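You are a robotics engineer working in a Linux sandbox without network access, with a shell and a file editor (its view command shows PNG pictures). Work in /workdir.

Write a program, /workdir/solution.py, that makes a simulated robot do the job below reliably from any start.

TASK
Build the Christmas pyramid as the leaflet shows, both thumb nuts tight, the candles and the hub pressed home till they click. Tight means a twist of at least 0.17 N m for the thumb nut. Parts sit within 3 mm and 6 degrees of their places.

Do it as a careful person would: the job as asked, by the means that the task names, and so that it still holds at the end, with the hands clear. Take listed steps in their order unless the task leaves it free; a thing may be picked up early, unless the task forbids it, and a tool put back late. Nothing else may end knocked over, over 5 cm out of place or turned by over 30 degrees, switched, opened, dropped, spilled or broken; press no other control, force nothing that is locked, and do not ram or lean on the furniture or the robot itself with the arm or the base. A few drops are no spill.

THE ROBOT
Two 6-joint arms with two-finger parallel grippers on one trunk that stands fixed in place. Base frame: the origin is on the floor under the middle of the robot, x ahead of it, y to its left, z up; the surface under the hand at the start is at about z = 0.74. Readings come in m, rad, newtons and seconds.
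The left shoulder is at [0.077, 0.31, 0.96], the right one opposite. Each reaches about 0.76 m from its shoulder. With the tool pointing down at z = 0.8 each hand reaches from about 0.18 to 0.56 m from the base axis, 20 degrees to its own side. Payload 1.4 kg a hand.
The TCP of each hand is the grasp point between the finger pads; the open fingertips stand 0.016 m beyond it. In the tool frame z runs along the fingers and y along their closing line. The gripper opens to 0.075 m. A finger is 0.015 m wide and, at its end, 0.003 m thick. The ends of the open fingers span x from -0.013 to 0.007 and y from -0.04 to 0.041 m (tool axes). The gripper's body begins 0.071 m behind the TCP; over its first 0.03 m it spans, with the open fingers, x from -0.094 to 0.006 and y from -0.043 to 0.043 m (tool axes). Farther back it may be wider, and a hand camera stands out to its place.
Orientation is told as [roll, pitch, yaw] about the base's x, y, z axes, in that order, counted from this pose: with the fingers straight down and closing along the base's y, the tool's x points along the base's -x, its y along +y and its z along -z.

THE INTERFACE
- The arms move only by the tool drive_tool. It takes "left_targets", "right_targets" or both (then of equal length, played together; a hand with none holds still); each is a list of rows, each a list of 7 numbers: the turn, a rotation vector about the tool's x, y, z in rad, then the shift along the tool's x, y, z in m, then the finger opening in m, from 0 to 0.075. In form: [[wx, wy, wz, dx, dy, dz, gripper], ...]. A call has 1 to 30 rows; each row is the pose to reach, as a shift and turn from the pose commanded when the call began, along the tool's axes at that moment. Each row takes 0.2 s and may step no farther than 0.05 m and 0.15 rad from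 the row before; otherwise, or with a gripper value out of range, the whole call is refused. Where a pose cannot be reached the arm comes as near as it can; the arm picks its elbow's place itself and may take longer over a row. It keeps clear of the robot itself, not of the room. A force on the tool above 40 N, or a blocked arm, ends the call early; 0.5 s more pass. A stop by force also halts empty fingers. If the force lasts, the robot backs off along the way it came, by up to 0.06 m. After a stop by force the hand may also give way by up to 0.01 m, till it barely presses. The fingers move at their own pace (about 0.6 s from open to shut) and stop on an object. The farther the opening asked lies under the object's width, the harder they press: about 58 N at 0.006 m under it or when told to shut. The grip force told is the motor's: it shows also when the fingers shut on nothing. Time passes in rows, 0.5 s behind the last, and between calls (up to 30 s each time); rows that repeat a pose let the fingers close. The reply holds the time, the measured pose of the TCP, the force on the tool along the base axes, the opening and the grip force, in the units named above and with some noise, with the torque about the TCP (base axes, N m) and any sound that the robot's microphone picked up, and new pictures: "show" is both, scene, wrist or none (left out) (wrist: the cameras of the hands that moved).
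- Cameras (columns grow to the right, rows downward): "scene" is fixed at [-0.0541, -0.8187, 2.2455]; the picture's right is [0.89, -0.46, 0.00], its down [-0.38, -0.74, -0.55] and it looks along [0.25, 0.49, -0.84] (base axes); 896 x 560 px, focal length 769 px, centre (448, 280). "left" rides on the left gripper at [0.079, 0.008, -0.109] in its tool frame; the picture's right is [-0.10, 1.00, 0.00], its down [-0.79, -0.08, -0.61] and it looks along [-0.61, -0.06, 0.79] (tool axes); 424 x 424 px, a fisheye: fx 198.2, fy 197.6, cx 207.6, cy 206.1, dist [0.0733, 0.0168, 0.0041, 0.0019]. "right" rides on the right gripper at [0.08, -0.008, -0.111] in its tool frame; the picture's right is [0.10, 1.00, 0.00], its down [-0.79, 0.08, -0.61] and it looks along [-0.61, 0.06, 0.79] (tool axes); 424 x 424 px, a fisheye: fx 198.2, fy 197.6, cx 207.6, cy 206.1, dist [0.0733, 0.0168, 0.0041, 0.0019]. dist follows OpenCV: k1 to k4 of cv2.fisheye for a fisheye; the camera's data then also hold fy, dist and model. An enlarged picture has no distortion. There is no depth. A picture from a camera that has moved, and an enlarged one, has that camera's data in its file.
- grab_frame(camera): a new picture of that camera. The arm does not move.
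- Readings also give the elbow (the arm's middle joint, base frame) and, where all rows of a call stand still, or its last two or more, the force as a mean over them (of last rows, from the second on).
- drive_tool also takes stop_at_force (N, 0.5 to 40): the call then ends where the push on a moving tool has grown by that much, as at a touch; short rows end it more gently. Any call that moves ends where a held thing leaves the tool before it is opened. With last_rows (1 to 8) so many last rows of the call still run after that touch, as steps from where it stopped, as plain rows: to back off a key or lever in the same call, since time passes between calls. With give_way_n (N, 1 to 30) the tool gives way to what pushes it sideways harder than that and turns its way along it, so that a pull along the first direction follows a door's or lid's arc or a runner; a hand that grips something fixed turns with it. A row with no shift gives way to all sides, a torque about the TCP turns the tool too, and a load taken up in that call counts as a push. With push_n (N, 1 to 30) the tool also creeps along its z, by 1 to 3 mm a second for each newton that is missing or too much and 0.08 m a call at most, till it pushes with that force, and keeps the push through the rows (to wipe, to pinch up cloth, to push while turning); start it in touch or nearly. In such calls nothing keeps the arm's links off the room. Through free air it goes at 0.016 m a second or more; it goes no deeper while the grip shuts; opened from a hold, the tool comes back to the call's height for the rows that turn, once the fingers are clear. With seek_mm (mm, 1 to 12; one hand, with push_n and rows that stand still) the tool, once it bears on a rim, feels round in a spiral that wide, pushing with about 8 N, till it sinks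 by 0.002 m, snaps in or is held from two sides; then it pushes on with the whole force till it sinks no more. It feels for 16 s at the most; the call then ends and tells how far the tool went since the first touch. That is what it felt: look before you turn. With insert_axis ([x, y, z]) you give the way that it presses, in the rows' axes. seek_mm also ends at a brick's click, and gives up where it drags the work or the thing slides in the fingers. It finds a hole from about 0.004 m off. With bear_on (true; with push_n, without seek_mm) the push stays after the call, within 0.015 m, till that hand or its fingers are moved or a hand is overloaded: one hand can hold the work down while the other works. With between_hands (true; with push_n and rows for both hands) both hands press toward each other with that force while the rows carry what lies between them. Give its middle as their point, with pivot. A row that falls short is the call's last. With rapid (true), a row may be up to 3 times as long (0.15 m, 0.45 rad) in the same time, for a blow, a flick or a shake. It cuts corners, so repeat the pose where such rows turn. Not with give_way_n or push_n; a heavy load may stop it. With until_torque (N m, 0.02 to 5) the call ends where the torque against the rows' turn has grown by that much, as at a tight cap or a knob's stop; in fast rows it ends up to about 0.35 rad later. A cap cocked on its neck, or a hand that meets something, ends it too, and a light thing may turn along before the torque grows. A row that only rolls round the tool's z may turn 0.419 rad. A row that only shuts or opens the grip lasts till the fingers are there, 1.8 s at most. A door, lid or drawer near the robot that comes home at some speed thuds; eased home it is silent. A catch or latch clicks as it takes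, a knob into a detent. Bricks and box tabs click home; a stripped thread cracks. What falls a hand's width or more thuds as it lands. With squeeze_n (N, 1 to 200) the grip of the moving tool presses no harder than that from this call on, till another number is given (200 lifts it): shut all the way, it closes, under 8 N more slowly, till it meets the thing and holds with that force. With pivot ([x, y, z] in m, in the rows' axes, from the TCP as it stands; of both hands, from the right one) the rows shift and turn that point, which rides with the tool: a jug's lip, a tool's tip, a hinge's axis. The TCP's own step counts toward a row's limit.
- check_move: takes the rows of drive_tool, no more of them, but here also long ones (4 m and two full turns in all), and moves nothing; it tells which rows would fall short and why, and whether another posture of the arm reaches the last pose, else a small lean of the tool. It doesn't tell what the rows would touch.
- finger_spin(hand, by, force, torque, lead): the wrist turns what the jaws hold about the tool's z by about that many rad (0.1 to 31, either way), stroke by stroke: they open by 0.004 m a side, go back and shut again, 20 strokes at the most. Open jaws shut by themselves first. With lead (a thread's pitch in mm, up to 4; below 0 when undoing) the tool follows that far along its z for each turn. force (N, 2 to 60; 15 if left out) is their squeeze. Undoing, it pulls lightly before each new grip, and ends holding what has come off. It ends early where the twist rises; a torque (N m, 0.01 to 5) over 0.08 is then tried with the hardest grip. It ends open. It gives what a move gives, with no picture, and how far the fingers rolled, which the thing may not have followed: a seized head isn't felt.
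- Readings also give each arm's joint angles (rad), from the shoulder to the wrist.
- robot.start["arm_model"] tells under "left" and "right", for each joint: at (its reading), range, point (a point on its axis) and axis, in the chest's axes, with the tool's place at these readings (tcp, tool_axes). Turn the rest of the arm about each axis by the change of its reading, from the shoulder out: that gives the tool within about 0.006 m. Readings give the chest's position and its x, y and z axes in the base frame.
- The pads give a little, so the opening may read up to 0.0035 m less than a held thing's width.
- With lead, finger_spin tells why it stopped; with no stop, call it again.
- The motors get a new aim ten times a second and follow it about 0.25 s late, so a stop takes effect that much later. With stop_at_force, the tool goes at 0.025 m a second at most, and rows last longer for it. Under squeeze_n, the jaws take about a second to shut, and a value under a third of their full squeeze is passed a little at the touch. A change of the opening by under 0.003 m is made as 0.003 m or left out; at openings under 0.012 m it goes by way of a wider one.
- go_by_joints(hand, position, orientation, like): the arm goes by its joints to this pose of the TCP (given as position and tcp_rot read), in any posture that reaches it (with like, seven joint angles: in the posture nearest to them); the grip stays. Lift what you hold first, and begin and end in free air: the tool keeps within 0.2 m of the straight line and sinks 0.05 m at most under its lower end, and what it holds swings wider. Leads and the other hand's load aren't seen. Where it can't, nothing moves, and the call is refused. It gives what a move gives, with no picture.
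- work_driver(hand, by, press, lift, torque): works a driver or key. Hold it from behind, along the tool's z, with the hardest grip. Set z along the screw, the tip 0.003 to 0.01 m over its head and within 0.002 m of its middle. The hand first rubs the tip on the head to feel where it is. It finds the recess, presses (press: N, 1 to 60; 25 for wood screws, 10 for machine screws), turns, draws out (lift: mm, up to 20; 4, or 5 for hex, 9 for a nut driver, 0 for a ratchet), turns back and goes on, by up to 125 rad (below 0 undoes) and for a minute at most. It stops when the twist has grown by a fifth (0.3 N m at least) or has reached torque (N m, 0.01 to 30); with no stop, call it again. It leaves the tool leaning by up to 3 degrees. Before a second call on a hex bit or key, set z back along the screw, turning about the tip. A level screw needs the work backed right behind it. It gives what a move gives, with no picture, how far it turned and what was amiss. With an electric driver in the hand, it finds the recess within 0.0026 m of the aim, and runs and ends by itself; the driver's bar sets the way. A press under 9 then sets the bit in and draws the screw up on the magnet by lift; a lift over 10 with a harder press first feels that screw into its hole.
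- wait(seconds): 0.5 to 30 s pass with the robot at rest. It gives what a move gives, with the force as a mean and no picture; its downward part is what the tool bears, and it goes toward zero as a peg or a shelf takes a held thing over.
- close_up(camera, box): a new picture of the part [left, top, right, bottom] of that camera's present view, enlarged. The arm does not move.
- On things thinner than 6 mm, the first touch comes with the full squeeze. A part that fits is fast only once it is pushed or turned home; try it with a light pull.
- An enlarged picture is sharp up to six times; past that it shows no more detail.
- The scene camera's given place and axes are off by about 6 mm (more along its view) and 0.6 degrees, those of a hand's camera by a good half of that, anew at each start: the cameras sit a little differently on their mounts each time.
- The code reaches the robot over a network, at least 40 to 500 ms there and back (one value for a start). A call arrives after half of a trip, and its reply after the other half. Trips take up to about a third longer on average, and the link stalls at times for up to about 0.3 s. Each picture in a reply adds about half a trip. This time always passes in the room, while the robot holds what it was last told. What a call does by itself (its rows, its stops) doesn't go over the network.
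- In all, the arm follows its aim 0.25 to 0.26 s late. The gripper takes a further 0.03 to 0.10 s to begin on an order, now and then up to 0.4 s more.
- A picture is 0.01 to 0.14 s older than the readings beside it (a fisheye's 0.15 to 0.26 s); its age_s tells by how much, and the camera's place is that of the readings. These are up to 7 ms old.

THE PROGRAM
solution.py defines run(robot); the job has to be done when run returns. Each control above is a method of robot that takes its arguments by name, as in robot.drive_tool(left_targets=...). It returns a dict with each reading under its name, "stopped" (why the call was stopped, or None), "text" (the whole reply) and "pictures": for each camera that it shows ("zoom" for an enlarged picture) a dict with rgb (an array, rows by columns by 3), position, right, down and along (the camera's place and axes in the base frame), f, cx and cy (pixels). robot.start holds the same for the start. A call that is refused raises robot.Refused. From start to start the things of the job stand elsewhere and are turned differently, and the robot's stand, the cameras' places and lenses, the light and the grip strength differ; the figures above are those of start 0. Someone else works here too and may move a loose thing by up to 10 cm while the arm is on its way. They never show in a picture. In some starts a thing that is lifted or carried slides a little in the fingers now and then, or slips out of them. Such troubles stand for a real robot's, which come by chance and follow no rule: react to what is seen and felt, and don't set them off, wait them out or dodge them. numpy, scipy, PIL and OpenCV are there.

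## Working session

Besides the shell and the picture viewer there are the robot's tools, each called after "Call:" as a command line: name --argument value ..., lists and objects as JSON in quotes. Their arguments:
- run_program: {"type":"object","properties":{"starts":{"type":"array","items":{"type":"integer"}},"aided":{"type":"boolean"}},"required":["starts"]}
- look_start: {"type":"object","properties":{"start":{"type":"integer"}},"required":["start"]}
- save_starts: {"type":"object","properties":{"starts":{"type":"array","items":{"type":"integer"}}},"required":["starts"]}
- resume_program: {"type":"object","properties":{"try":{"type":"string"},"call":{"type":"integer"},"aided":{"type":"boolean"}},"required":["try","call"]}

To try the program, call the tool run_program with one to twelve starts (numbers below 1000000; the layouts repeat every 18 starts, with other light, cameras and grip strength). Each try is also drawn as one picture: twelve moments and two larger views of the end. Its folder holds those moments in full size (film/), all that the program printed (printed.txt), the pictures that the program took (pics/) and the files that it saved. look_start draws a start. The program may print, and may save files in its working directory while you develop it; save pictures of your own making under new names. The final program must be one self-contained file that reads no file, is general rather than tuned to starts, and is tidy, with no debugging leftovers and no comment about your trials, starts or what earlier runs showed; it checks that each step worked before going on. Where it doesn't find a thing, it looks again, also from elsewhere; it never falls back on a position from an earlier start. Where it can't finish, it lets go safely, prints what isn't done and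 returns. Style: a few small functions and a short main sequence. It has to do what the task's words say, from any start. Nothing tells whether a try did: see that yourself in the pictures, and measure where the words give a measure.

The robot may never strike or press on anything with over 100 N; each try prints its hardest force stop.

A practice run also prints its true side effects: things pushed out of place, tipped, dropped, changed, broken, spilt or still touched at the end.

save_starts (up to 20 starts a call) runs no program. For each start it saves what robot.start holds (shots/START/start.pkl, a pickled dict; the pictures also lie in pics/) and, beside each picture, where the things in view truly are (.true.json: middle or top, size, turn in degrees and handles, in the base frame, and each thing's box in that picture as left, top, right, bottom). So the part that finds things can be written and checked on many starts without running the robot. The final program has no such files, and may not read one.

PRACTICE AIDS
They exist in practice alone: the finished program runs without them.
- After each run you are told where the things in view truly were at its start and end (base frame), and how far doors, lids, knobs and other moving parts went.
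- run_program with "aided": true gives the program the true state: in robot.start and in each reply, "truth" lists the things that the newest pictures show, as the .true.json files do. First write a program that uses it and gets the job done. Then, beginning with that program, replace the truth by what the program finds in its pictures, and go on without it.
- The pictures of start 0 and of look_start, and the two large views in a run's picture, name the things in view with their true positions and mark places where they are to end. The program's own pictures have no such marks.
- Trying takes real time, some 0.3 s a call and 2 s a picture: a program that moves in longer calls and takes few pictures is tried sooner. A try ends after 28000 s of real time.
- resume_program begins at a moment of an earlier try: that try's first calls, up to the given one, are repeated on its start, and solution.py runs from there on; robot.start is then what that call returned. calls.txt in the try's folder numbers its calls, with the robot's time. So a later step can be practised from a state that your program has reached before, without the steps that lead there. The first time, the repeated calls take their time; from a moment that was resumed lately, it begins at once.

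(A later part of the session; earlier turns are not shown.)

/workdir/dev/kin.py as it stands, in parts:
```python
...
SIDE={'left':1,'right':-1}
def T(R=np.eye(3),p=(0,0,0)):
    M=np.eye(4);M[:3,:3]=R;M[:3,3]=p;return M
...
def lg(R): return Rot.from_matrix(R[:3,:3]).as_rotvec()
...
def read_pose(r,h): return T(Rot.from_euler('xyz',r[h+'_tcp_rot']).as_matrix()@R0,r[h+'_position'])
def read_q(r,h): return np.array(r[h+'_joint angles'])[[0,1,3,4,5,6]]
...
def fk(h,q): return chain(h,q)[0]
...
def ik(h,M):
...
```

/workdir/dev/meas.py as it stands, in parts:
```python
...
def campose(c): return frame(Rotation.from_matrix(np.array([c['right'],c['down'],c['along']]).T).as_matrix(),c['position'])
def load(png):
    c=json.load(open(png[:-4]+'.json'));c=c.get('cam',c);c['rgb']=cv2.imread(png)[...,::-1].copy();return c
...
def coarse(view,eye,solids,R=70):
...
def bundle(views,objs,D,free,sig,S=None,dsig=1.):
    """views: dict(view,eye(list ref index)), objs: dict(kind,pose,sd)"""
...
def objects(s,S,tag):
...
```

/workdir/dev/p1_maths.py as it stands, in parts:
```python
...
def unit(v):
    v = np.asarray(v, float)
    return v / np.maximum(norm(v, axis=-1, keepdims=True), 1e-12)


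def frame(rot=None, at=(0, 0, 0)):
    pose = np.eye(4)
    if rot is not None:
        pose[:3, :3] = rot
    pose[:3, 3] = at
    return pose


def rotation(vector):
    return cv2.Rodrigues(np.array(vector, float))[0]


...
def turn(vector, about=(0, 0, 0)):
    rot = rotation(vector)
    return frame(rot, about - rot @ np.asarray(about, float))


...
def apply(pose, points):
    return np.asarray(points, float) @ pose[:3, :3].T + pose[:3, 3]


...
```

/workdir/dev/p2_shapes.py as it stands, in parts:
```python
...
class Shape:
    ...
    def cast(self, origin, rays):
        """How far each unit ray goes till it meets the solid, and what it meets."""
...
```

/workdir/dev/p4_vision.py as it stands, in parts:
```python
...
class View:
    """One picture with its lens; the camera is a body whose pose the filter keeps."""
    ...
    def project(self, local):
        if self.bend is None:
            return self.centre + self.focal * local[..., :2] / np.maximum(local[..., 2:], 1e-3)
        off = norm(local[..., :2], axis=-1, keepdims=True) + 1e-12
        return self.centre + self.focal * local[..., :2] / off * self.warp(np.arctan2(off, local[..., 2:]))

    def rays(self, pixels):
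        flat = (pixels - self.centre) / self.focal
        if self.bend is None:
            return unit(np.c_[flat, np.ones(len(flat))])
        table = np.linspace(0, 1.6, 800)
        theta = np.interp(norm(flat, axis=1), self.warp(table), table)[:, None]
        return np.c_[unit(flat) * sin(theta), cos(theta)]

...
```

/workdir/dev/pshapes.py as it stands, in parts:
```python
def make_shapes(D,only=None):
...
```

View /tmp/m.png

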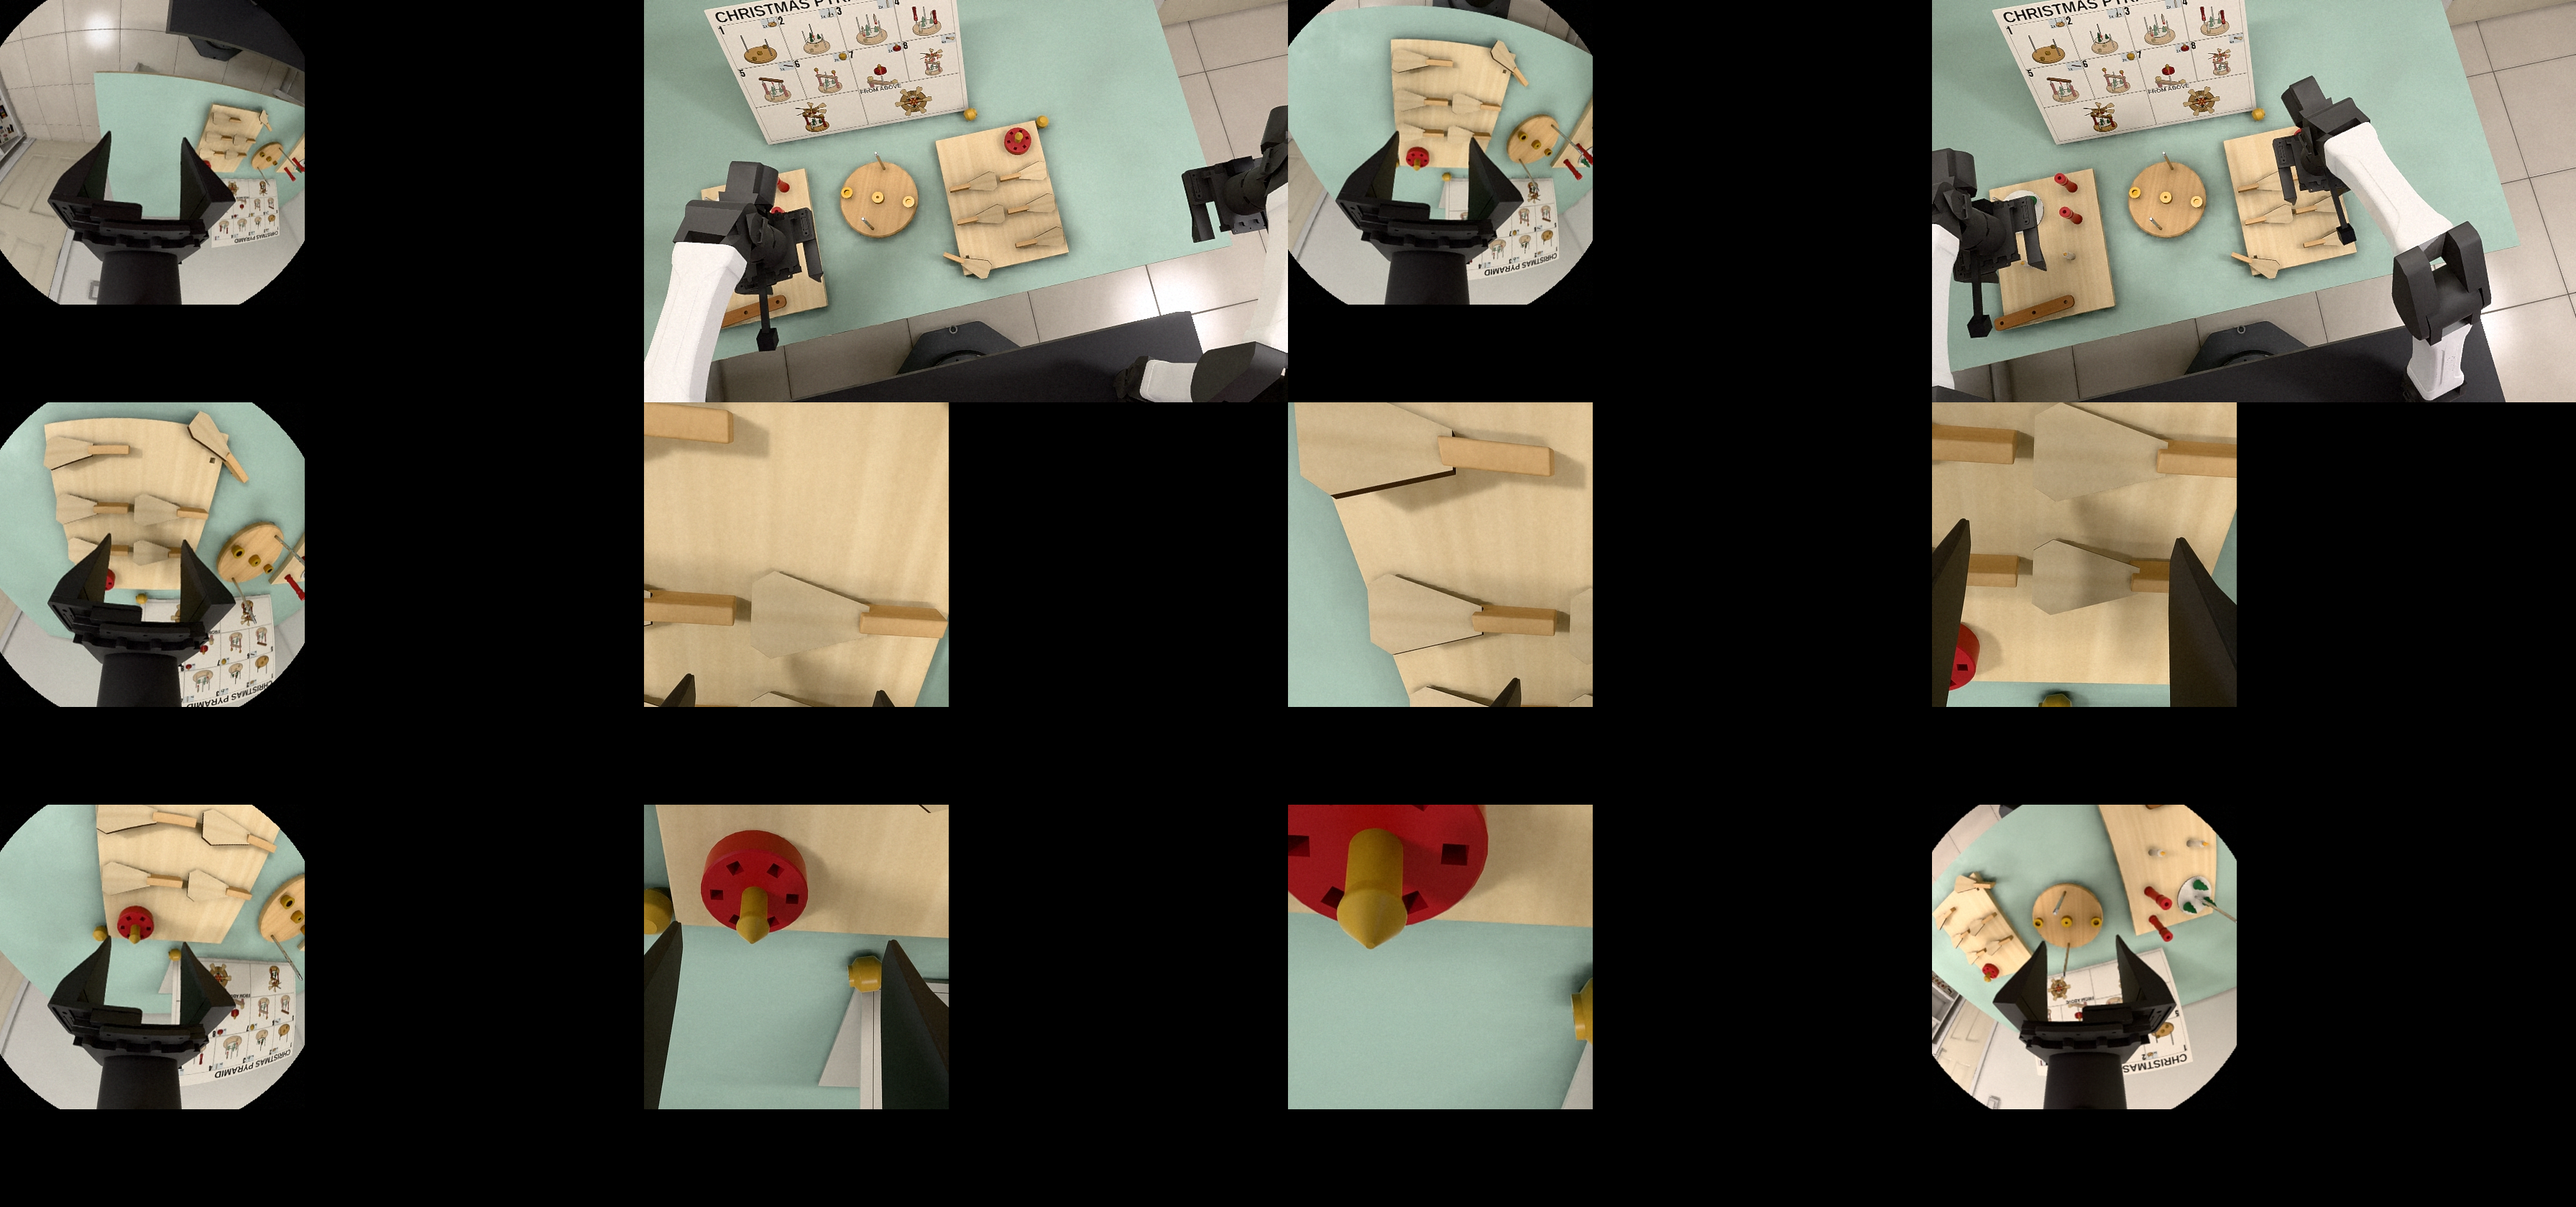

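```bash
cd /workdir; cat mont.py; python3 - <<'E'
import cv2,numpy as np,json,sys
sys.path.insert(0,'dev')
ims=[]
for s in range(18):
    c=json.load(open(f'shots/{s}/pics/000_scene.json'));c=c.get('cam',c)
    im=cv2.imread(f'shots/{s}/pics/000_scene.png')
    d=np.array([.72,0,.82])-c['position'];z=d@c['along'];u=c['cx']+c['f']*(d@c['right'])/z;v=c['cy']+c['f']*(d@c['down'])/z;r=c['f']*.27/z
    M=np.array([[150/r,0,150-150/r*u],[0,150/r,150-150/r*v]]);o=cv2.warpAffine(im,M,(300,300));cv2.putText(o,str(s),(5,20),0,.7,(0,0,255),2);ims.append(o)
cv2.imwrite('/tmp/m.png',np.vstack([np.hstack(ims[i:i+6]) for i in(0,6,12)]))
E
```

```text
import sys
from PIL import Image
out,cols=sys.argv[1],int(sys.argv[2]); fs=sys.argv[3:]
ims=[Image.open(f).convert('RGB') for f in fs]
w=max(i.width for i in ims);h=max(i.height for i in ims)
W=Image.new('RGB',(w*cols,h*((len(ims)+cols-1)//cols)))
for k,i in enumerate(ims): W.paste(i,((k%cols)*w,(k//cols)*h))
W.save(out)
```

View /tmp/m.png

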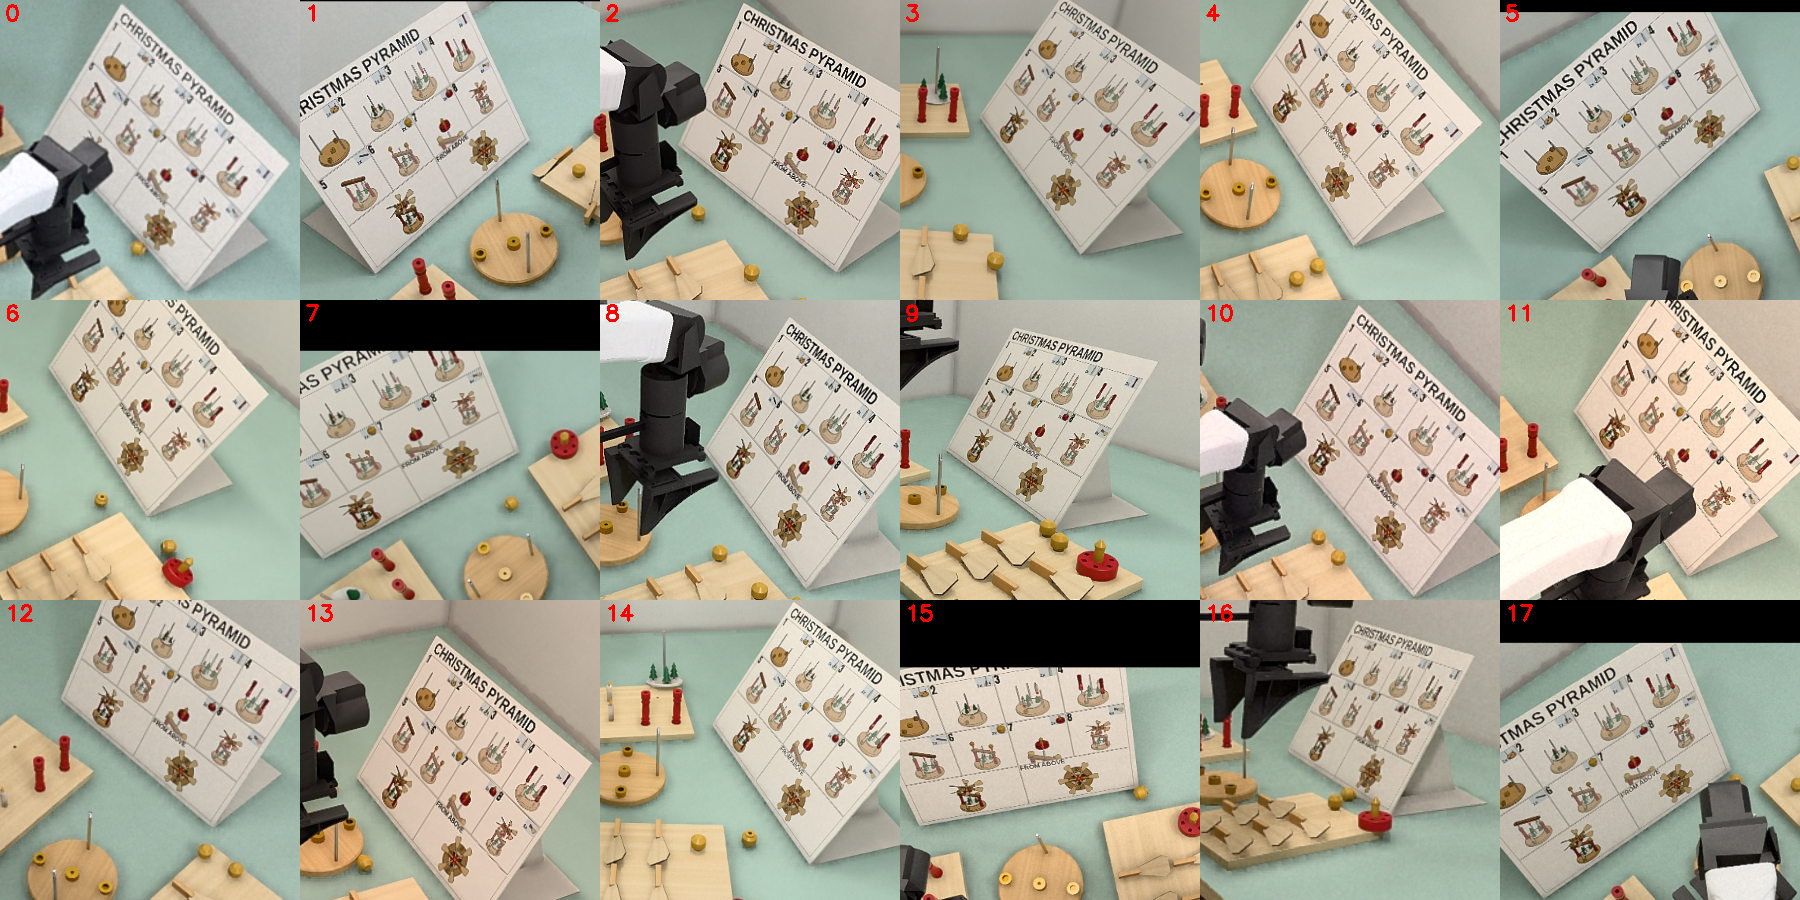

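```bash
cd /workdir/dev; python3 - <<'E'
from meas import *
from scipy.optimize import least_squares
c=load('/workdir/shots/0/pics/000_scene.png');v=View(c,None);eye=campose(c)
uv=np.array([[560,113],[691,237],[606,335],[503,205],[672,307]],float)
def pts(p):
    x,y,a,w,h,l,b=p
    L=np.array([[h*sin(l),w,h*cos(l)],[h*sin(l),-w,h*cos(l)],[0,-w,0],[0,w,0],[b,-w,0]])
    return apply(frame(rotation(Z*a),(x,y,.74)),L)
r=least_squares(lambda p:(v.project(apply(inv(eye),pts(p)))-uv).ravel(),[.68,0,0,.2,.28,.3,.15]);print(r.x*1000,r.fun)
F=pickle.load(open('/tmp/fit.pkl','rb'));print(type(F),[type(x) for x in F] if not isinstance(F,dict) else F.keys())
C=pickle.load(open('/tmp/cams.pkl','rb'));print(type(C),len(C),C.keys() if isinstance(C,dict) else type(C[0]))
k=list(C)[0] if isinstance(C,dict) else 0;print(str(C[k])[:900])
k=list(F)[0] if isinstance(F,dict) else 0;print(str(F[k])[:600])
E
```

```text
[633.88 -28.62  69.01 215.63 297.7  508.11 174.29] [ 2.32 -3.79 -1.69  3.85  2.98  1.94 -0.87  2.28 -2.67 -4.66]
<class 'tuple'> [<class 'dict'>, <class 'list'>]
<class 'tuple'> 2 <class 'dict'>
{(10, 'left'): [(array([[ 0.1 ,  0.78,  0.62,  0.24],
       [ 1.  , -0.08, -0.06,  0.1 ],
       [ 0.  ,  0.62, -0.78,  1.07],
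       [ 0.  ,  0.  ,  0.  ,  1.  ]]), array([[ 0.14,  0.8 ,  0.59,  0.24],
       [ 0.99, -0.12, -0.07,  0.11],
       [ 0.01,  0.59, -0.81,  1.08],
       [ 0.  ,  0.  ,  0.  ,  1.  ]]), np.float64(0.6125760649087221), 493, array([[  7476407.41,    361021.32,    707777.89,     19369.53, -19577306.58,  -4621693.63],
       [   361021.32,   8912363.58,    506890.75,  18947105.81,   -438552.08,   -107872.83],
       [   707777.89,    506890.75,   2411951.18,   1880025.5 ,  -1417596.92,    419182.55],
       [    19369.53,  18947105.81,   1880025.5 ,  44257233.8 ,   1143104.19,   -536919.09],
       [-19577306.58,   -438552.08,  -1417596.92,   1143104.19,  52189937.6 ,  12126116.29],
       [ -4621693.63,   -107872.83,    419182.55,   -536919.09,  12126116.29,  14
{'b_r': np.float64(77.84829566167284), 'b_h': np.float64(15.382666110799157), 'b_ch': np.float64(2.50215744239437), 'rod': np.float64(62.09980672806719), 'rod_r': np.float64(2.9555240171167916), 'rod_h': 124, 'cup': np.float64(62.22782986263788), 'cup_r0': np.float64(8.823699140966669), 'cup_r1': np.float64(11.024045244254719), 'cup_h': np.float64(28.548990789219506), 'cup_in': np.float64(6.188279254812187), 'be_r0': np.float64(11.971086613938631), 'be_r1': np.float64(11.008547322463356), 'be_h': np.float64(27.561805140634885), 'be_in': np.float64(3.164406246676838), 't_r': np.float64(43.47018
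```

```bash
cd /workdir/dev; cat > /tmp/col.py <<'E'
from meas import *
S=make_shapes(D)
def feat(c):
    l=np.log(c+8.);return np.stack([l.mean(-1),l[...,0]-l[...,1],l[...,1]-l[...,2]],-1)
out=[]
for s in range(18):
    c=load(f'/workdir/shots/{s}/pics/000_scene.png');v=View(c,None);objs=objects(s,S,s)
    solids=[(S[o['kind']],o['pose']) for o in objs]
    cam=dict(pose=coarse(v,campose(c),solids,25),sd=[.02]*3+[.01]*3)
    bundle([dict(view=v,cam=cam,set=s)],objs,dict(D),[],[3,2,1.5,1,1])
    eye=cam['pose'];solids=[(S[o['kind']],o['pose']) for o in objs]
    g=np.mgrid[0:560,0:896][::-1].reshape(2,-1).T.astype(float);rays=v.rays(g)@eye[:3,:3].T
    reach,mat,num=cast(solids,eye[:3,3],rays);P=eye[:3,3]+rays*reach[:,None]
    mat[(num<0)&((abs(P[:,0]-.46)>.14)|(abs(P[:,1])>.45))]=99
    mat=mat.reshape(560,896).astype('u1');k=np.ones((3,3),'u1');ok=(cv2.erode(mat,k)==cv2.dilate(mat,k))
    f=feat(cv2.GaussianBlur(c['rgb'].astype('f4'),(0,0),.5));t=np.median(f[ok&(mat==0)&(f[...,1]<0)],0);out.append({m:f[ok&(mat==m)]-t for m in range(14)})
    print(s,t,*[np.median(out[-1][m],0) for m in(PINE,BEECH,GOLD,PLY) if len(out[-1][m])])
pickle.dump(out,open('/tmp/col.pkl','wb'))
for m in range(14):
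    a=[o[m][np.random.randint(len(o[m]),size=300)] for o in out if len(o[m])>5]
    if a: a=np.vstack(a);print(MATERIALS[m],len(a)//300,*[np.percentile(a[:,i],[10,30,50,70,90]) for i in range(3)])
E
PYTHONPATH=. python3 /tmp/col.py; python3 - <<'E'
import pickle,numpy as np,cv2,glob
np.set_printoptions(precision=2,suppress=True,linewidth=170)
for h in('left','right'):
  o=[]
  for f in sorted(glob.glob(f'/workdir/runs/009_start15/pics/*{h}.png'))[::3]:
    c=cv2.imread(f)[...,::-1].astype('f4');l=np.log(c+8);m=(l[...,0]-l[...,1]<-.08)&(c[...,1]>80);o.append(np.median(c[m],0).astype(int).tolist())
  print(o)
E
```

```text
[[152, 167, 148], [146, 161, 143], [150, 165, 147], [149, 164, 145], [155, 170, 151], [154, 170, 150], [167, 184, 163], [143, 158, 140], [144, 158, 140], [148, 163, 144], [145, 160, 141]]
[[161, 184, 169], [151, 173, 156], [157, 180, 163], [173, 198, 181], [156, 178, 161], [159, 181, 164], [162, 186, 170], [175, 201, 184], [182, 208, 190], [186, 213, 195], [161, 184, 166]]Traceback (most recent call last):
  File "/tmp/col.py", line 1, in <module>
    from meas import *
  File "/workdir/dev/meas.py", line 2, in <module>
    for f in('p1_maths','p2_shapes','dims','pshapes','p4_vision'): exec(open(f'/workdir/dev/{f}.py').read())
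                                                                   ~~~~^^^^^^^^^^^^^^^^^^^^^^^^^^^^^^^^^^^^^
  File "<string>", line 8, in <module>
ModuleNotFoundError: No module named 'cv2'
```

```bash
cd /workdir/dev; echo $PYTHONPATH; PYTHONPATH=$PYTHONPATH:/workdir/dev python3 /tmp/col.py
```

```text
0 [ 5.18 -0.14  0.03] [0.07 0.25 0.17] [ 0.25  0.14 -0.05] [ 0.26  0.14 -0.06] [0.09 0.24 0.15]
1 [ 5.14 -0.13  0.05] [ 0.15  0.16 -0.05] [-0.02  0.33  0.28] [-0.65  0.39  1.2 ] [0.05 0.25 0.15]
2 [ 5.19 -0.11  0.08] [0.02 0.25 0.17] [-0.6   0.33  0.27] [-0.99  0.34  0.68] [0.03 0.25 0.15]
3 [ 5.09 -0.12  0.09] [0.13 0.25 0.15] [-0.04  0.34  0.29] [-0.63  0.38  0.99] [0.11 0.24 0.15]
4 [ 5.14 -0.1   0.1 ] [0.15 0.25 0.15] [0.01 0.34 0.28] [-0.43  0.38  1.  ] [0.11 0.25 0.15]
5 [ 5.06 -0.14  0.06] [0.11 0.25 0.15] [0.02 0.33 0.25] [-0.06  0.35  0.66] [0.03 0.26 0.17]
6 [ 5.19 -0.11  0.1 ] [0.08 0.25 0.15] [-0.02  0.33  0.28] [-0.56  0.4   1.23] [0.   0.25 0.16]
7 [ 5.05 -0.14  0.08] [0.15 0.25 0.15] [0.03 0.33 0.24] [0.03 0.3  0.38] [0.18 0.24 0.14]
8 [ 5.23 -0.13  0.07] [0.01 0.25 0.16] [-0.18  0.34  0.3 ] [-0.74  0.4   1.08] [0.04 0.25 0.14]
9 [ 5.24 -0.14  0.08] [0.05 0.25 0.16] [-0.14  0.35  0.31] [-0.95  0.43  1.27] [0.05 0.25 0.14]
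10 [ 5.22 -0.07  0.07] [0.06 0.25 0.16] [-0.26  0.33  0.26] [-0.43  0.37  0.81] [0.05 0.25 0.15]
11 [ 5.19 -0.05  0.12] [0.09 0.25 0.16] [ 0.36  0.05 -0.08] [ 0.35  0.05 -0.07] [0.14 0.24 0.14]
12 [ 5.02 -0.12  0.09] [0.21 0.25 0.15] [-0.    0.34  0.28] [-0.27  0.38  1.  ] [0.26 0.24 0.13]
13 [ 5.12 -0.06  0.12] [0.1  0.25 0.15] [-0.07  0.33  0.27] [-0.79  0.38  0.91] [0.16 0.24 0.15]
14 [ 5.15 -0.13  0.1 ] [0.15 0.25 0.15] [-0.03  0.34  0.3 ] [-0.65  0.41  1.21] [0.12 0.25 0.14]
15 [ 5.16 -0.11  0.09] [0.01 0.25 0.15] [-0.04  0.33  0.26] [-0.15  0.35  0.72] [-0.02  0.25  0.17]
16 [ 5.21 -0.11  0.1 ] [-0.1   0.25  0.18] [-0.36  0.35  0.35] [-0.94  0.43  1.22] [-0.14  0.26  0.17]
17 [ 5.01 -0.13  0.1 ] [0.14 0.25 0.15] [-0.08  0.14 -0.06] [-0.28  0.16 -0.05] [0.1  0.24 0.13]
table 18 [-0.67 -0.11 -0.01  0.04  0.16] [-0.01 -0.    0.    0.01  0.14] [-0.06 -0.01 -0.    0.01  0.02]
pine 18 [-0.37  0.01  0.09  0.15  0.22] [0.17 0.24 0.25 0.25 0.26] [-0.05  0.14  0.15  0.17  0.19]
beech 18 [-0.98 -0.19 -0.05  0.01  0.12] [0.14 0.32 0.33 0.34 0.36] [-0.06  0.25  0.27  0.29  0.37]
red 18 [-1.59 -1.33 -1.11 -0.82 -0.59] [0.3  1.17 1.37 1.55 1.77] [-0.13 -0.09 -0.01  0.26  0.49]
gold 18 [-1.36 -0.82 -0.4  -0.22  0.23] [0.17 0.35 0.37 0.41 0.54] [-0.04  0.68  0.87  1.17  1.63]
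steel 18 [-1.35 -0.53 -0.4  -0.3   0.11] [0.12 0.15 0.18 0.22 0.31] [-0.08 -0.01  0.1   0.16  0.29]
snow 10 [-1.65 -0.26 -0.04  0.06  0.15] [0.15 0.15 0.16 0.17 0.23] [-0.04 -0.03 -0.02 -0.01  0.02]
wax 18 [-1.05 -0.4  -0.23 -0.09  0.2 ] [0.15 0.22 0.24 0.26 0.29] [-0.06  0.07  0.11  0.16  0.22]
fir 10 [-1.63 -1.47 -1.34 -1.17 -0.89] [-0.93 -0.79 -0.63 -0.37  0.17] [-0.05  0.33  0.47  0.54  0.62]
walnut 14 [-1.51 -0.79 -0.64 -0.52  0.14] [0.14 0.47 0.51 0.54 0.58] [-0.07  0.35  0.49  0.61  0.8 ]
flame 4 [-1.49 -0.82 -0.44  0.23  0.34] [0.13 0.14 0.27 0.43 0.45] [-0.09 -0.06  0.1   0.58  1.03]
ply 18 [-0.08  0.02  0.08  0.13  0.2 ] [0.23 0.24 0.25 0.25 0.26] [0.13 0.14 0.15 0.16 0.17]
```

```bash
cd /workdir/dev
cat > p2_shapes.py <<'E'


# ---------------------------------------------------------------- shapes (sizes in mm)

# Mean and spread of each material's tone: log brightness, log red/green, log green/blue.
TONES = np.array([
    [-0.05, 0.00, 0.00, 0.30, 0.025, 0.025],   # table
    [0.05, 0.25, 0.155, 0.28, 0.025, 0.035],   # pine
    [-0.10, 0.335, 0.285, 0.28, 0.03, 0.05],   # beech
    [-1.10, 1.35, 0.05, 0.40, 0.35, 0.25],     # red
    [-0.50, 0.39, 0.95, 0.42, 0.06, 0.33],     # gold
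    [-0.45, 0.19, 0.10, 0.42, 0.06, 0.10],     # steel
    [-0.05, 0.16, -0.02, 0.30, 0.03, 0.04],    # snow
    [-0.20, 0.24, 0.11, 0.28, 0.035, 0.06],    # wax
    [-1.35, -0.60, 0.45, 0.35, 0.28, 0.17],    # fir
    [-0.70, 0.52, 0.52, 0.30, 0.07, 0.15],     # walnut
    [-1.40, 0.45, 0.35, 0.60, 0.45, 0.40],     # dark: burnt rims, holes
    [-1.60, 0.14, -0.03, 0.45, 0.12, 0.14],    # black
    [-0.15, 0.42, 0.70, 0.40, 0.10, 0.35],     # flame
    [0.00, 0.17, 0.01, 0.35, 0.035, 0.05]])    # paper
TABLETOP, PINE, BEECH, RED, GOLD, STEEL, SNOW, WAX, FIR, WALNUT, DARK, BLACK, FLAME, PAPER = range(14)


def circle(radius, z=0.0, at=(0, 0), sides=40):
    a = np.arange(sides) * 2 * pi / sides
    return np.c_[at[0] + radius * cos(a), at[1] + radius * sin(a), np.full(sides, z)]


def rectangle(x0, x1, y0, y1, z=0.0):
    return np.array([[x0, y0, z], [x1, y0, z], [x1, y1, z], [x0, y1, z]], float)


class Shape:
    """A solid made of convex slices, with points along its edges and over its faces."""

    def __init__(self, step=1.5, spacing=2.5):
        self.step, self.spacing, self.edges, self.slices, self.skin = step, spacing, [], [], []

    def edge(self, a, b, normals, material, crease=False, hole=False):
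        count = int(norm(b - a) / self.step + 0.6) or 1
        if norm(b - a) > 1e-6:
            points = (a + np.outer((np.arange(count) + 0.5) / count, b - a)) * MM
            facts = [*unit(b - a), *normals[0], *normals[1], material, crease, hole]
            self.edges.append(np.c_[points, np.tile(facts, (count, 1))])

    def cover(self, ring, other, normals, material):
        along, across = (np.linspace(0, 1, int(norm(d, axis=1).max() / self.spacing) + 2)[:, None, None]
                         for d in (np.roll(ring, -1, 0) - ring, other - ring))
        a, b = (r + along * (np.roll(r, -1, 0) - r) for r in (ring, other))
        points = (a + across[..., None] * (b - a)) * MM
        normals = np.broadcast_to(normals, points.shape).reshape(-1, 3)
        self.skin.append(np.c_[points.reshape(-1, 3), normals, np.full(len(normals), material)])

    def loft(self, rings, material, side=None, creases=()):
        """Joins rings that run anticlockwise, from the bottom up."""
        rings, side = np.array(rings, float), material if side is None else side
        after = np.roll(rings, -1, 1)
        walls = unit(np.cross(after[1:] - rings[:-1], rings[1:] - after[:-1]))
        up = unit(np.cross(rings[-1], after[-1]).sum(0))
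        faces = [np.tile(-up, (len(rings[0]), 1)), *walls, np.tile(up, (len(rings[0]), 1))]
        for k, ring in enumerate(rings):
            for i, corner in enumerate(ring):
                self.edge(corner, after[k, i], (faces[k][i], faces[k + 1][i]), side, k in creases)
                if k:
                    self.edge(rings[k - 1, i], corner, (faces[k][i - 1], faces[k][i]), side)
            if k and np.dot(ring[0] - rings[k - 1, 0], up) > 1e-6:
                normals = np.vstack([faces[k], up, -up])
                corners = np.vstack(rings[k - 1:k + 1]) * MM
                self.slices.append((np.c_[normals, (corners @ normals.T).max(0)], material, side))
                self.cover(rings[k - 1], ring, faces[k], side)
        for k in (0, -1):
            self.cover(rings[k], np.tile(rings[k].mean(0), (len(rings[k]), 1)), faces[k], material)
        return self

    def lathe(self, profile, material, at=(0, 0), sides=32, creases=()):
        return self.loft([circle(r, z, at, sides) for r, z in profile], material, creases=creases)

    def box(self, x0, x1, y0, y1, z0, z1, material, pose=np.eye(4)):
        return self.loft([apply(pose, rectangle(x0, x1, y0, y1, z)) for z in (z0, z1)], material)

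    def hole(self, outline, normal, material):
        for a, b in zip(outline, np.roll(outline, 1, 0)):
            self.edge(a, b, (normal, unit(outline.mean(0) - (a + b) / 2)), material, hole=True)
        return self

    def done(self):
        edges, skin = np.vstack(self.edges), np.vstack(self.skin)
        self.points, self.tangents, self.one, self.other = np.split(edges[:, :12], 4, axis=1)
        self.material, self.crease, self.is_hole = edges[:, 12].astype(int), *(edges[:, 13:].T > 0)
        most = max(len(s[0]) for s in self.slices)
        self.planes = np.array([np.vstack([p[:1]] * (most - len(p)) + [p]) for p, _, _ in self.slices], 'f4')
        self.paint = np.array([s[1:] for s in self.slices])
        self.middle = (skin[:, :3].min(0) + skin[:, :3].max(0)) / 2
        self.radius = norm(skin[:, :3] - self.middle, axis=1).max()
        cells = np.round(skin[:, :6] / ([self.spacing * MM] * 3 + [1.5] * 3))
        self.skin = skin[np.unique(cells, axis=0, return_index=True)[1]]
        self.cloud = self.skin[:, :3]
        return self

    def cast(self, origin, rays):
        """How far each unit ray goes till it meets the solid, and what it meets."""
        reach, material = np.full(len(rays), np.inf), np.zeros(len(rays), int)
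        offset = self.middle - origin
        near = np.flatnonzero(offset @ offset - np.maximum(rays @ offset, 0) ** 2 < self.radius ** 2)
        if len(near):
            normals = self.planes[..., :3]
            rate = np.tensordot(rays[near].astype('f4'), normals, (1, 2)) + np.float32(1e-9)
            crossing = (self.planes[..., 3] - normals @ origin.astype('f4')) / rate
            entries = np.where(rate < 0, crossing, np.float32(-9))
            entry = entries.max(2)
            entry[(entry > np.where(rate > 0, crossing, np.float32(9)).min(2)) | (entry < 0)] = np.inf
            first, rows = entry.argmin(1), np.arange(len(near))
            on_wall = entries[rows, first].argmax(1) < normals.shape[1] - 2
            reach[near], material[near] = entry[rows, first], self.paint[first, on_wall.astype(int)]
        return reach, material
E
cat > p3_parts.py <<'E'


def base_shape():
    shape = Shape().lathe([(77.85, 0), (77.85, 12.5), (75.35, 15)], BEECH, sides=48)
    shape.lathe([(12, 15), (11, 27)], GOLD).hole(circle(3.15, 27, sides=16), Z, GOLD)
    for at in (-62, 62):
        shape.lathe([(3, 15), (3, 122.8), (1.8, 124)], STEEL, (at, 0), 24)
        shape.lathe([(8.8, 15), (11, 28)], GOLD, (0, at)).hole(circle(6.2, 28, (0, at), 24), Z, GOLD)
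    return shape


def turntable_shape():
    shape = Shape().lathe([(2, 0), (3, 1), (3, 133), (2, 134)], STEEL, sides=24)
    for at in circle(29, sides=3):
        shape.lathe([(11, 21.3), (5, 33.3), (8.5, 33.3), (3.4, 44.4), (6, 44.4), (0.3, 56.8)], FIR, at, 16)
    return shape.lathe([(43.5, 10.5), (43.5, 15.2)], SNOW, sides=48)


def column_shape():
    half = [(10, -43), (10, -30.2), (7.7, -25.8), (9.4, -21), (7.5, -15.8)]
    shape = Shape().lathe(half + [(8.4, 0)] + [(r, -z) for r, z in half[::-1]], RED)
    return shape.hole(circle(3.55, 43, sides=16), Z, RED).hole(circle(3.55, -43, sides=16), -Z, RED)


def candle_shape():
    return Shape(1).lathe([(5.9, 0), (5.9, 50.3)], WAX).lathe([(1.5, 50.3), (3.3, 55.3), (0.4, 65)], FLAME)


def bar_shape():
    corners = [(68.6, 4.6), (-68.6, 4.6), (-68.6, -4.6), (68.6, -4.6)]
    outline = np.vstack([circle(7.4, 0, at, 32)[np.arange(8 * k, 8 * k + 9) % 32] for k, at in enumerate(corners)])
    shape = Shape().loft([outline - 4.8 * Z, outline + 4.8 * Z], WALNUT)
    for x, face in product((-62, 0, 62), (-1, 1)):
        shape.hole(circle(3.7, 4.8 * face, (x, 0), 16), face * Z, WALNUT)
    return shape


def nut_shape():
    shape = Shape(1, 2).lathe([(7.6, 0), (7.6, 3), (12.3, 7.2), (12.3, 18.8), (6, 25)], GOLD, creases=(0, 4))
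    return shape.hole(circle(3, sides=16), -Z, GOLD)


def hub_shape():
    shape = Shape(1).lathe([(27, 0), (27, 16.2), (26, 17.2)], RED, sides=48)
    for k in range(6):
        shape.hole(apply(turn(Z * k * pi / 3), rectangle(15.85, 22.15, -3.15, 3.15, 17.2)), Z, RED)
    shape.lathe([(6.5, 17.2), (6.5, 35), (7.9, 40.1), (0.5, 50)], GOLD)
    return shape.hole(circle(3, sides=16), -Z, RED)


def vane_shape():
    shape = Shape(1.5, 2).box(-4, 37.5, -4.35, 4.35, 0, 16.1, BEECH)
    shape.loft([rectangle(-w, w, -w, w, z) for w, z in ((2, -11), (2.8, -9.8), (2.8, 0))], BEECH)
    blade = [(33.8, -7), (80, -20), (90, -14), (90, 14), (80, 20), (33.8, 7)]
    pitch = frame(rotation(X * pi / 6), 12 * Z)
    return shape.loft([apply(pitch, np.c_[blade, [z] * 6]) for z in (-1.5, 1.5)], PINE, DARK, creases=(0, 1))


def board_shape():
    return Shape(3, 4).box(-139, 139, -105, 105, 0, 16, PINE)


def leaflet_shape():
    shape = Shape(5, 7).box(0, 2, -213, 213, 0, 298, PAPER, turn(Y * radians(28)))
    return shape.box(0, 174, -213, 213, 0, 2, PAPER)


def finger_shape(side):
    """A finger in the tool's axes, with its pad at y = 0."""
    levels = [(-63, -91, 10, 2.8, 22), (-51, -91, 9.8, 2.8, 21.5), (-44, -65, 9.3, 2.1, 19), (-34, -47, 8.7, 1.3, 15),
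              (-18, -32, 7.7, 0, 9), (-2, -18, 6.9, 0, 5.2), (16, -5.5, 6, 0, 2.7)]
    return Shape(1, 3).loft([rectangle(x0, x1, *sorted((side * y0, side * y1)), z)
                             for z, x0, x1, y0, y1 in levels], BLACK)


def palm_shape(side):
    shape = Shape(9, 7).box(-98, 10, -43, 43, -89, -62, BLACK).box(-96, -76, -20, 20, -110, -89, BLACK)
    shape.lathe([(30, -200), (30, -89)], BLACK, (-44, 0), 16)
    return shape.box(-15, 76, 8 * side - 6, 8 * side + 6, -128, -116, BLACK)


def lens_shape(side):
    return Shape(9, 7).box(74, 100, 8 * side - 13, 8 * side + 13, -134, -108, BLACK)


SHAPES = {make.__name__[:-6]: make().done() for make in (
    base_shape, turntable_shape, column_shape, candle_shape, bar_shape, nut_shape, hub_shape, vane_shape,
    board_shape, leaflet_shape)}
E
python3 - <<'E'
import pickle,numpy as np
np.set_printoptions(precision=4,suppress=True,linewidth=170)
L=pickle.load(open('/workdir/runs/009_start3/log.pkl','rb'));print(type(L),len(L));
for e in L[:3]: print(str(e)[:500])
L=pickle.load(open('/workdir/runs/009_start10/log.pkl','rb'));print(type(L),len(L));print([type(x) for x in L[0]] if not isinstance(L[0],dict) else L[0].keys())
E
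cat ../solution.py
```

```text
<class 'tuple'> 2
{'stopped': None, 'text': 't: 0.0\nleft_position: [0.3079, 0.1242, 0.9617]\nleft_tcp_rot: [-0.005, 0.009, -0.005]\nleft_force: [-0.2, 0.4, 0.5]\nleft_wrist_torque: [0.06, 0.0, 0.03]\nleft_gripper_width: 0.075\nleft_gripper_force: 0.0\nleft_joint angles: [0.538, 0.267, 0.0, 1.595, 1.283, 1.562, 0.532]\nleft_elbow: [0.1371, 0.2539, 1.215]\nright_position: [0.2798, -0.1799, 1.0234]\nright_tcp_rot: [0.016, 0.0, 0.002]\nright_force: [1.1, -1.2, 0.7]\nright_wrist_torque: [0.03, -0.01, 0.0]\nright_grip
[('park', {'stopped': None, 'text': 'taken', 'taken': '', 'truth': [{'name': 'pyramid base', 'centre': [0.418, 0.012, 0.802], 'size': [0.155, 0.155, 0.124], 'yaw': -91.0, 'tilt': 0, 'foot_top_z': [0.74, 0.864]}, {'name': 'turntable', 'centre': [0.535, 0.305, 0.813], 'size': [0.087, 0.087, 0.134], 'yaw': -90.0, 'tilt': 0, 'foot_top_z': [0.746, 0.88]}, {'name': 'column', 'centre': [0.497, 0.2, 0.789], 'size': [0.02, 0.02, 0.086], 'yaw': -90.0, 'tilt': 0, 'foot_top_z': [0.746, 0.832]}, {'name': 'co
<class 'tuple'> 2
dict_keys(['stopped', 'text', 't', 'left_position', 'left_tcp_rot', 'left_force', 'left_wrist_torque', 'left_gripper_width', 'left_gripper_force', 'left_joint angles', 'left_elbow', 'right_position', 'right_tcp_rot', 'right_force', 'right_wrist_torque', 'right_gripper_width', 'right_gripper_force', 'right_joint angles', 'right_elbow', 'chest position', 'chest axes', 'truth', 'pictures', 'arm_model'])
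import sys,os;sys.path.insert(0,'/workdir/dev')
from kin import *
import pickle
def run(robot):
    A={h:Arm(robot,h) for h in SIDE};log=[]
    v=int(os.getcwd().split('start')[-1])
    def keep(tag,r): log.append((tag,r))
    for h,s in SIDE.items(): A[h].go(rpy([.2,.5*s,1.0],[0,0,50*s]))
    keep('park',robot.grab_frame(camera='scene'))
    c=robot.start['pictures']['scene']
    def zoom(P,size):
        d=np.array(P)-c['position']; z=d@c['along']
        u=c['cx']+c['f']*(d@c['right'])/z; w=c['cy']+c['f']*(d@c['down'])/z
        hh=max(46.7,size/2*c['f']/z); hw=hh*1.6
        return robot.close_up(camera='scene',box=[int(u-hw),int(w-hh),int(u+hw),int(w+hh)])
    if v==3:
        a=A['right']
        for ang,g in [([-35,0,0],.075),([0,35,90],.075),([0,35,90],.0),([0,-35,-90],.03),([-80,0,-30],.075)]:
            M=rpy([.36,-.22,1.0 if ang[0]==-80 else .96],ang);print(ik('right',M))
            a.go(M,g,n=4);keep('grip',a.r)
            keep('z',zoom((a.pose@[0,0,-.1,1])[:3],.3));keep('z',zoom((a.pose@[-.02,0,-.03,1])[:3],.13))
            keep('w',robot.close_up(camera='right',box=[120,130,300,310]))
    else:
        rng=np.random.default_rng(v)
        for h,s in SIDE.items():
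            a=A[h];a.go(rpy([.33,.3*s,1.0],[0,0,0]));n=0
            while n<30:
                p=[rng.uniform(.27,.48),s*rng.uniform(-.03,.35),rng.uniform(.93 if s>0 else .86,1.0)]
                if abs(p[1])<.2: p[2]=max(p[2],.93)
                M=rpy(p,[rng.uniform(-20,20),rng.uniform(-35,10),rng.uniform(-80,80)-20*s]);q=ik(h,M)
                if q is None or q[2]<.7 or abs(q[3])>1.45 or abs(q[5])>1.9: continue
                a.go(M);n+=1;keep(h,a.r);log[-1][1]['cmd']=M;log[-1][1]['pictures']=robot.grab_frame(camera=h)['pictures']
            a.go(rpy([.3,.3*s,1.0],[0,0,0]));a.go(rpy([.2,.5*s,1.0],[0,0,50*s]))
        for t in robot.start['truth']:
            if t['name'] in('pyramid base','turntable','vane hub','cross bar'): keep('z',zoom(t['centre'],.36))
    pickle.dump((robot.start,log),open('log.pkl','wb'))
```

```bash
cd /workdir/dev; python3 - <<'E'
from kin import *
import pickle
st,L=pickle.load(open('/workdir/runs/009_start10/log.pkl','rb'))
for h in SIDE:
    M=[];E=[];Q=[];D=[];prev=None
    for tag,r in L:
        if tag!=h: continue
        c=r['pictures'][h];C=T(np.array([c['right'],c['down'],c['along']]).T,c['position'])
        a=read_pose(r,h);b=fk(h,read_q(r,h))
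        m1=np.linalg.inv(a)@C;m2=np.linalg.inv(b)@C
        M.append(np.r_[lg(m1),m1[:3,3],lg(m2),m2[:3,3],C[:3,:3].T@(a[:3,3]-C[:3,3]),(a-b)[:3,3]])
        q=ik(h,a);qc=ik(h,r['cmd'])
        if prev is not None: E.append(qc-q);D.append(np.sign(q-prev));Q.append(q)
        prev=q
    M=np.array(M)*1000;print(M.mean(0).round(1));print(M.std(0).round(2))
    E=np.array(E)*1000;D=np.array(D)
    for j in range(6): print(j,[(E[D[:,j]==s,j].mean().round(1),E[D[:,j]==s,j].std().round(1)) for s in(-1,1)])
print(L[1][1]['text'])
st,L=pickle.load(open('/workdir/runs/009_start3/log.pkl','rb'))
print([ (t,list(r.keys())) for t,r in L[3:5]]); print({k:v for k,v in L[4][1]['pictures']['zoom'].items() if k!='rgb'})
E
```

```text
[-496.1 -548.6 1600.7   79.9    7.8 -110.8 -496.4 -548.4 1600.5   79.8    7.8 -110.7    0.1   -4.4  136.7    0.    -0.     0. ]
[1.42 1.39 1.31 0.29 0.48 0.27 1.54 1.67 1.46 0.33 0.44 0.29 0.5  0.38 0.29 0.26 0.23 0.26]
0 [(np.float64(-3.4), np.float64(2.3)), (np.float64(2.9), np.float64(4.0))]
1 [(np.float64(-7.8), np.float64(10.4)), (np.float64(12.5), np.float64(6.2))]
2 [(np.float64(-11.1), np.float64(9.3)), (np.float64(4.6), np.float64(7.3))]
3 [(np.float64(-4.1), np.float64(8.4)), (np.float64(9.6), np.float64(5.8))]
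4 [(np.float64(-10.9), np.float64(2.4)), (np.float64(6.4), np.float64(5.9))]
5 [(np.float64(-4.7), np.float64(2.0)), (np.float64(6.7), np.float64(4.0))]
[-532.7 -484.  1414.9   80.7   -7.8 -111.3 -532.5 -484.1 1414.7   80.7   -7.7 -111.2   -0.1   -4.   137.7   -0.     0.1   -0.1]
[1.23 1.09 0.9  0.26 0.46 0.26 1.18 1.49 1.14 0.29 0.44 0.25 0.43 0.3  0.23 0.2  0.26 0.28]
0 [(np.float64(-3.6), np.float64(3.1)), (np.float64(3.4), np.float64(4.2))]
1 [(np.float64(-5.2), np.float64(9.9)), (np.float64(14.3), np.float64(7.9))]
2 [(np.float64(-15.1), np.float64(12.3)), (np.float64(2.2), np.float64(9.6))]
3 [(np.float64(-2.3), np.float64(10.5)), (np.float64(9.6), np.float64(9.1))]
4 [(np.float64(-9.5), np.float64(2.8)), (np.float64(7.7), np.float64(5.8))]
5 [(np.float64(-8.9), np.float64(3.2)), (np.float64(7.7), np.float64(3.4))]
t: 11.7
left_position: [0.4137, 0.2902, 0.9649]
left_tcp_rot: [0.318, 0.021, -0.789]
left_force: [0.1, 1.5, 1.9]
left_wrist_torque: [-0.07, 0.1, 0.04]
left_gripper_width: 0.075
left_gripper_force: 0.0
left_joint angles: [0.225, 0.293, 0.0, 1.588, 1.103, 1.85, -0.59]
left_elbow: [0.154, 0.279, 1.213]
right_position: [0.2, -0.4994, 0.9979]
right_tcp_rot: [0.0, -0.007, -0.874]
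right_force: [-0.8, 1.4, -1.1]
right_wrist_torque: [-0.06, 0.02, -0.03]
right_gripper_width: 0.075
right_gripper_force: 0.0
right_joint angles: [-0.946, 0.054, 0.0, 1.698, 1.384, 1.569, -0.072]
right_elbow: [0.08, -0.328, 1.2241]
left joints allow a turn about the tool's z of: [1.396, -2.793]
chest position: [-0.0001, -0.0, 0.9601]
chest axes: [[1.0, 0.0, 0.0], [0.0, 1.0, 0.0], [0.0, 0.0, 1.0]]
[('z', ['stopped', 'text', '4.24 times; it has an f, cx and cy of its own', 'truth', 'pictures']), ('w', ['stopped', 'text', '2.06 times; it has an f, cx and cy of its own', 'truth', 'pictures'])]
{'position': array([ 0.2746, -0.1689,  1.056 ]), 'right': array([-0.079 ,  0.8337, -0.5466]), 'down': array([0.7909, 0.3862, 0.4746]), 'along': array([ 0.6069, -0.3947, -0.6899]), 'f': 409.2, 'cx': 205.4, 'cy': 175.7, 'age_s': 0.21}
```

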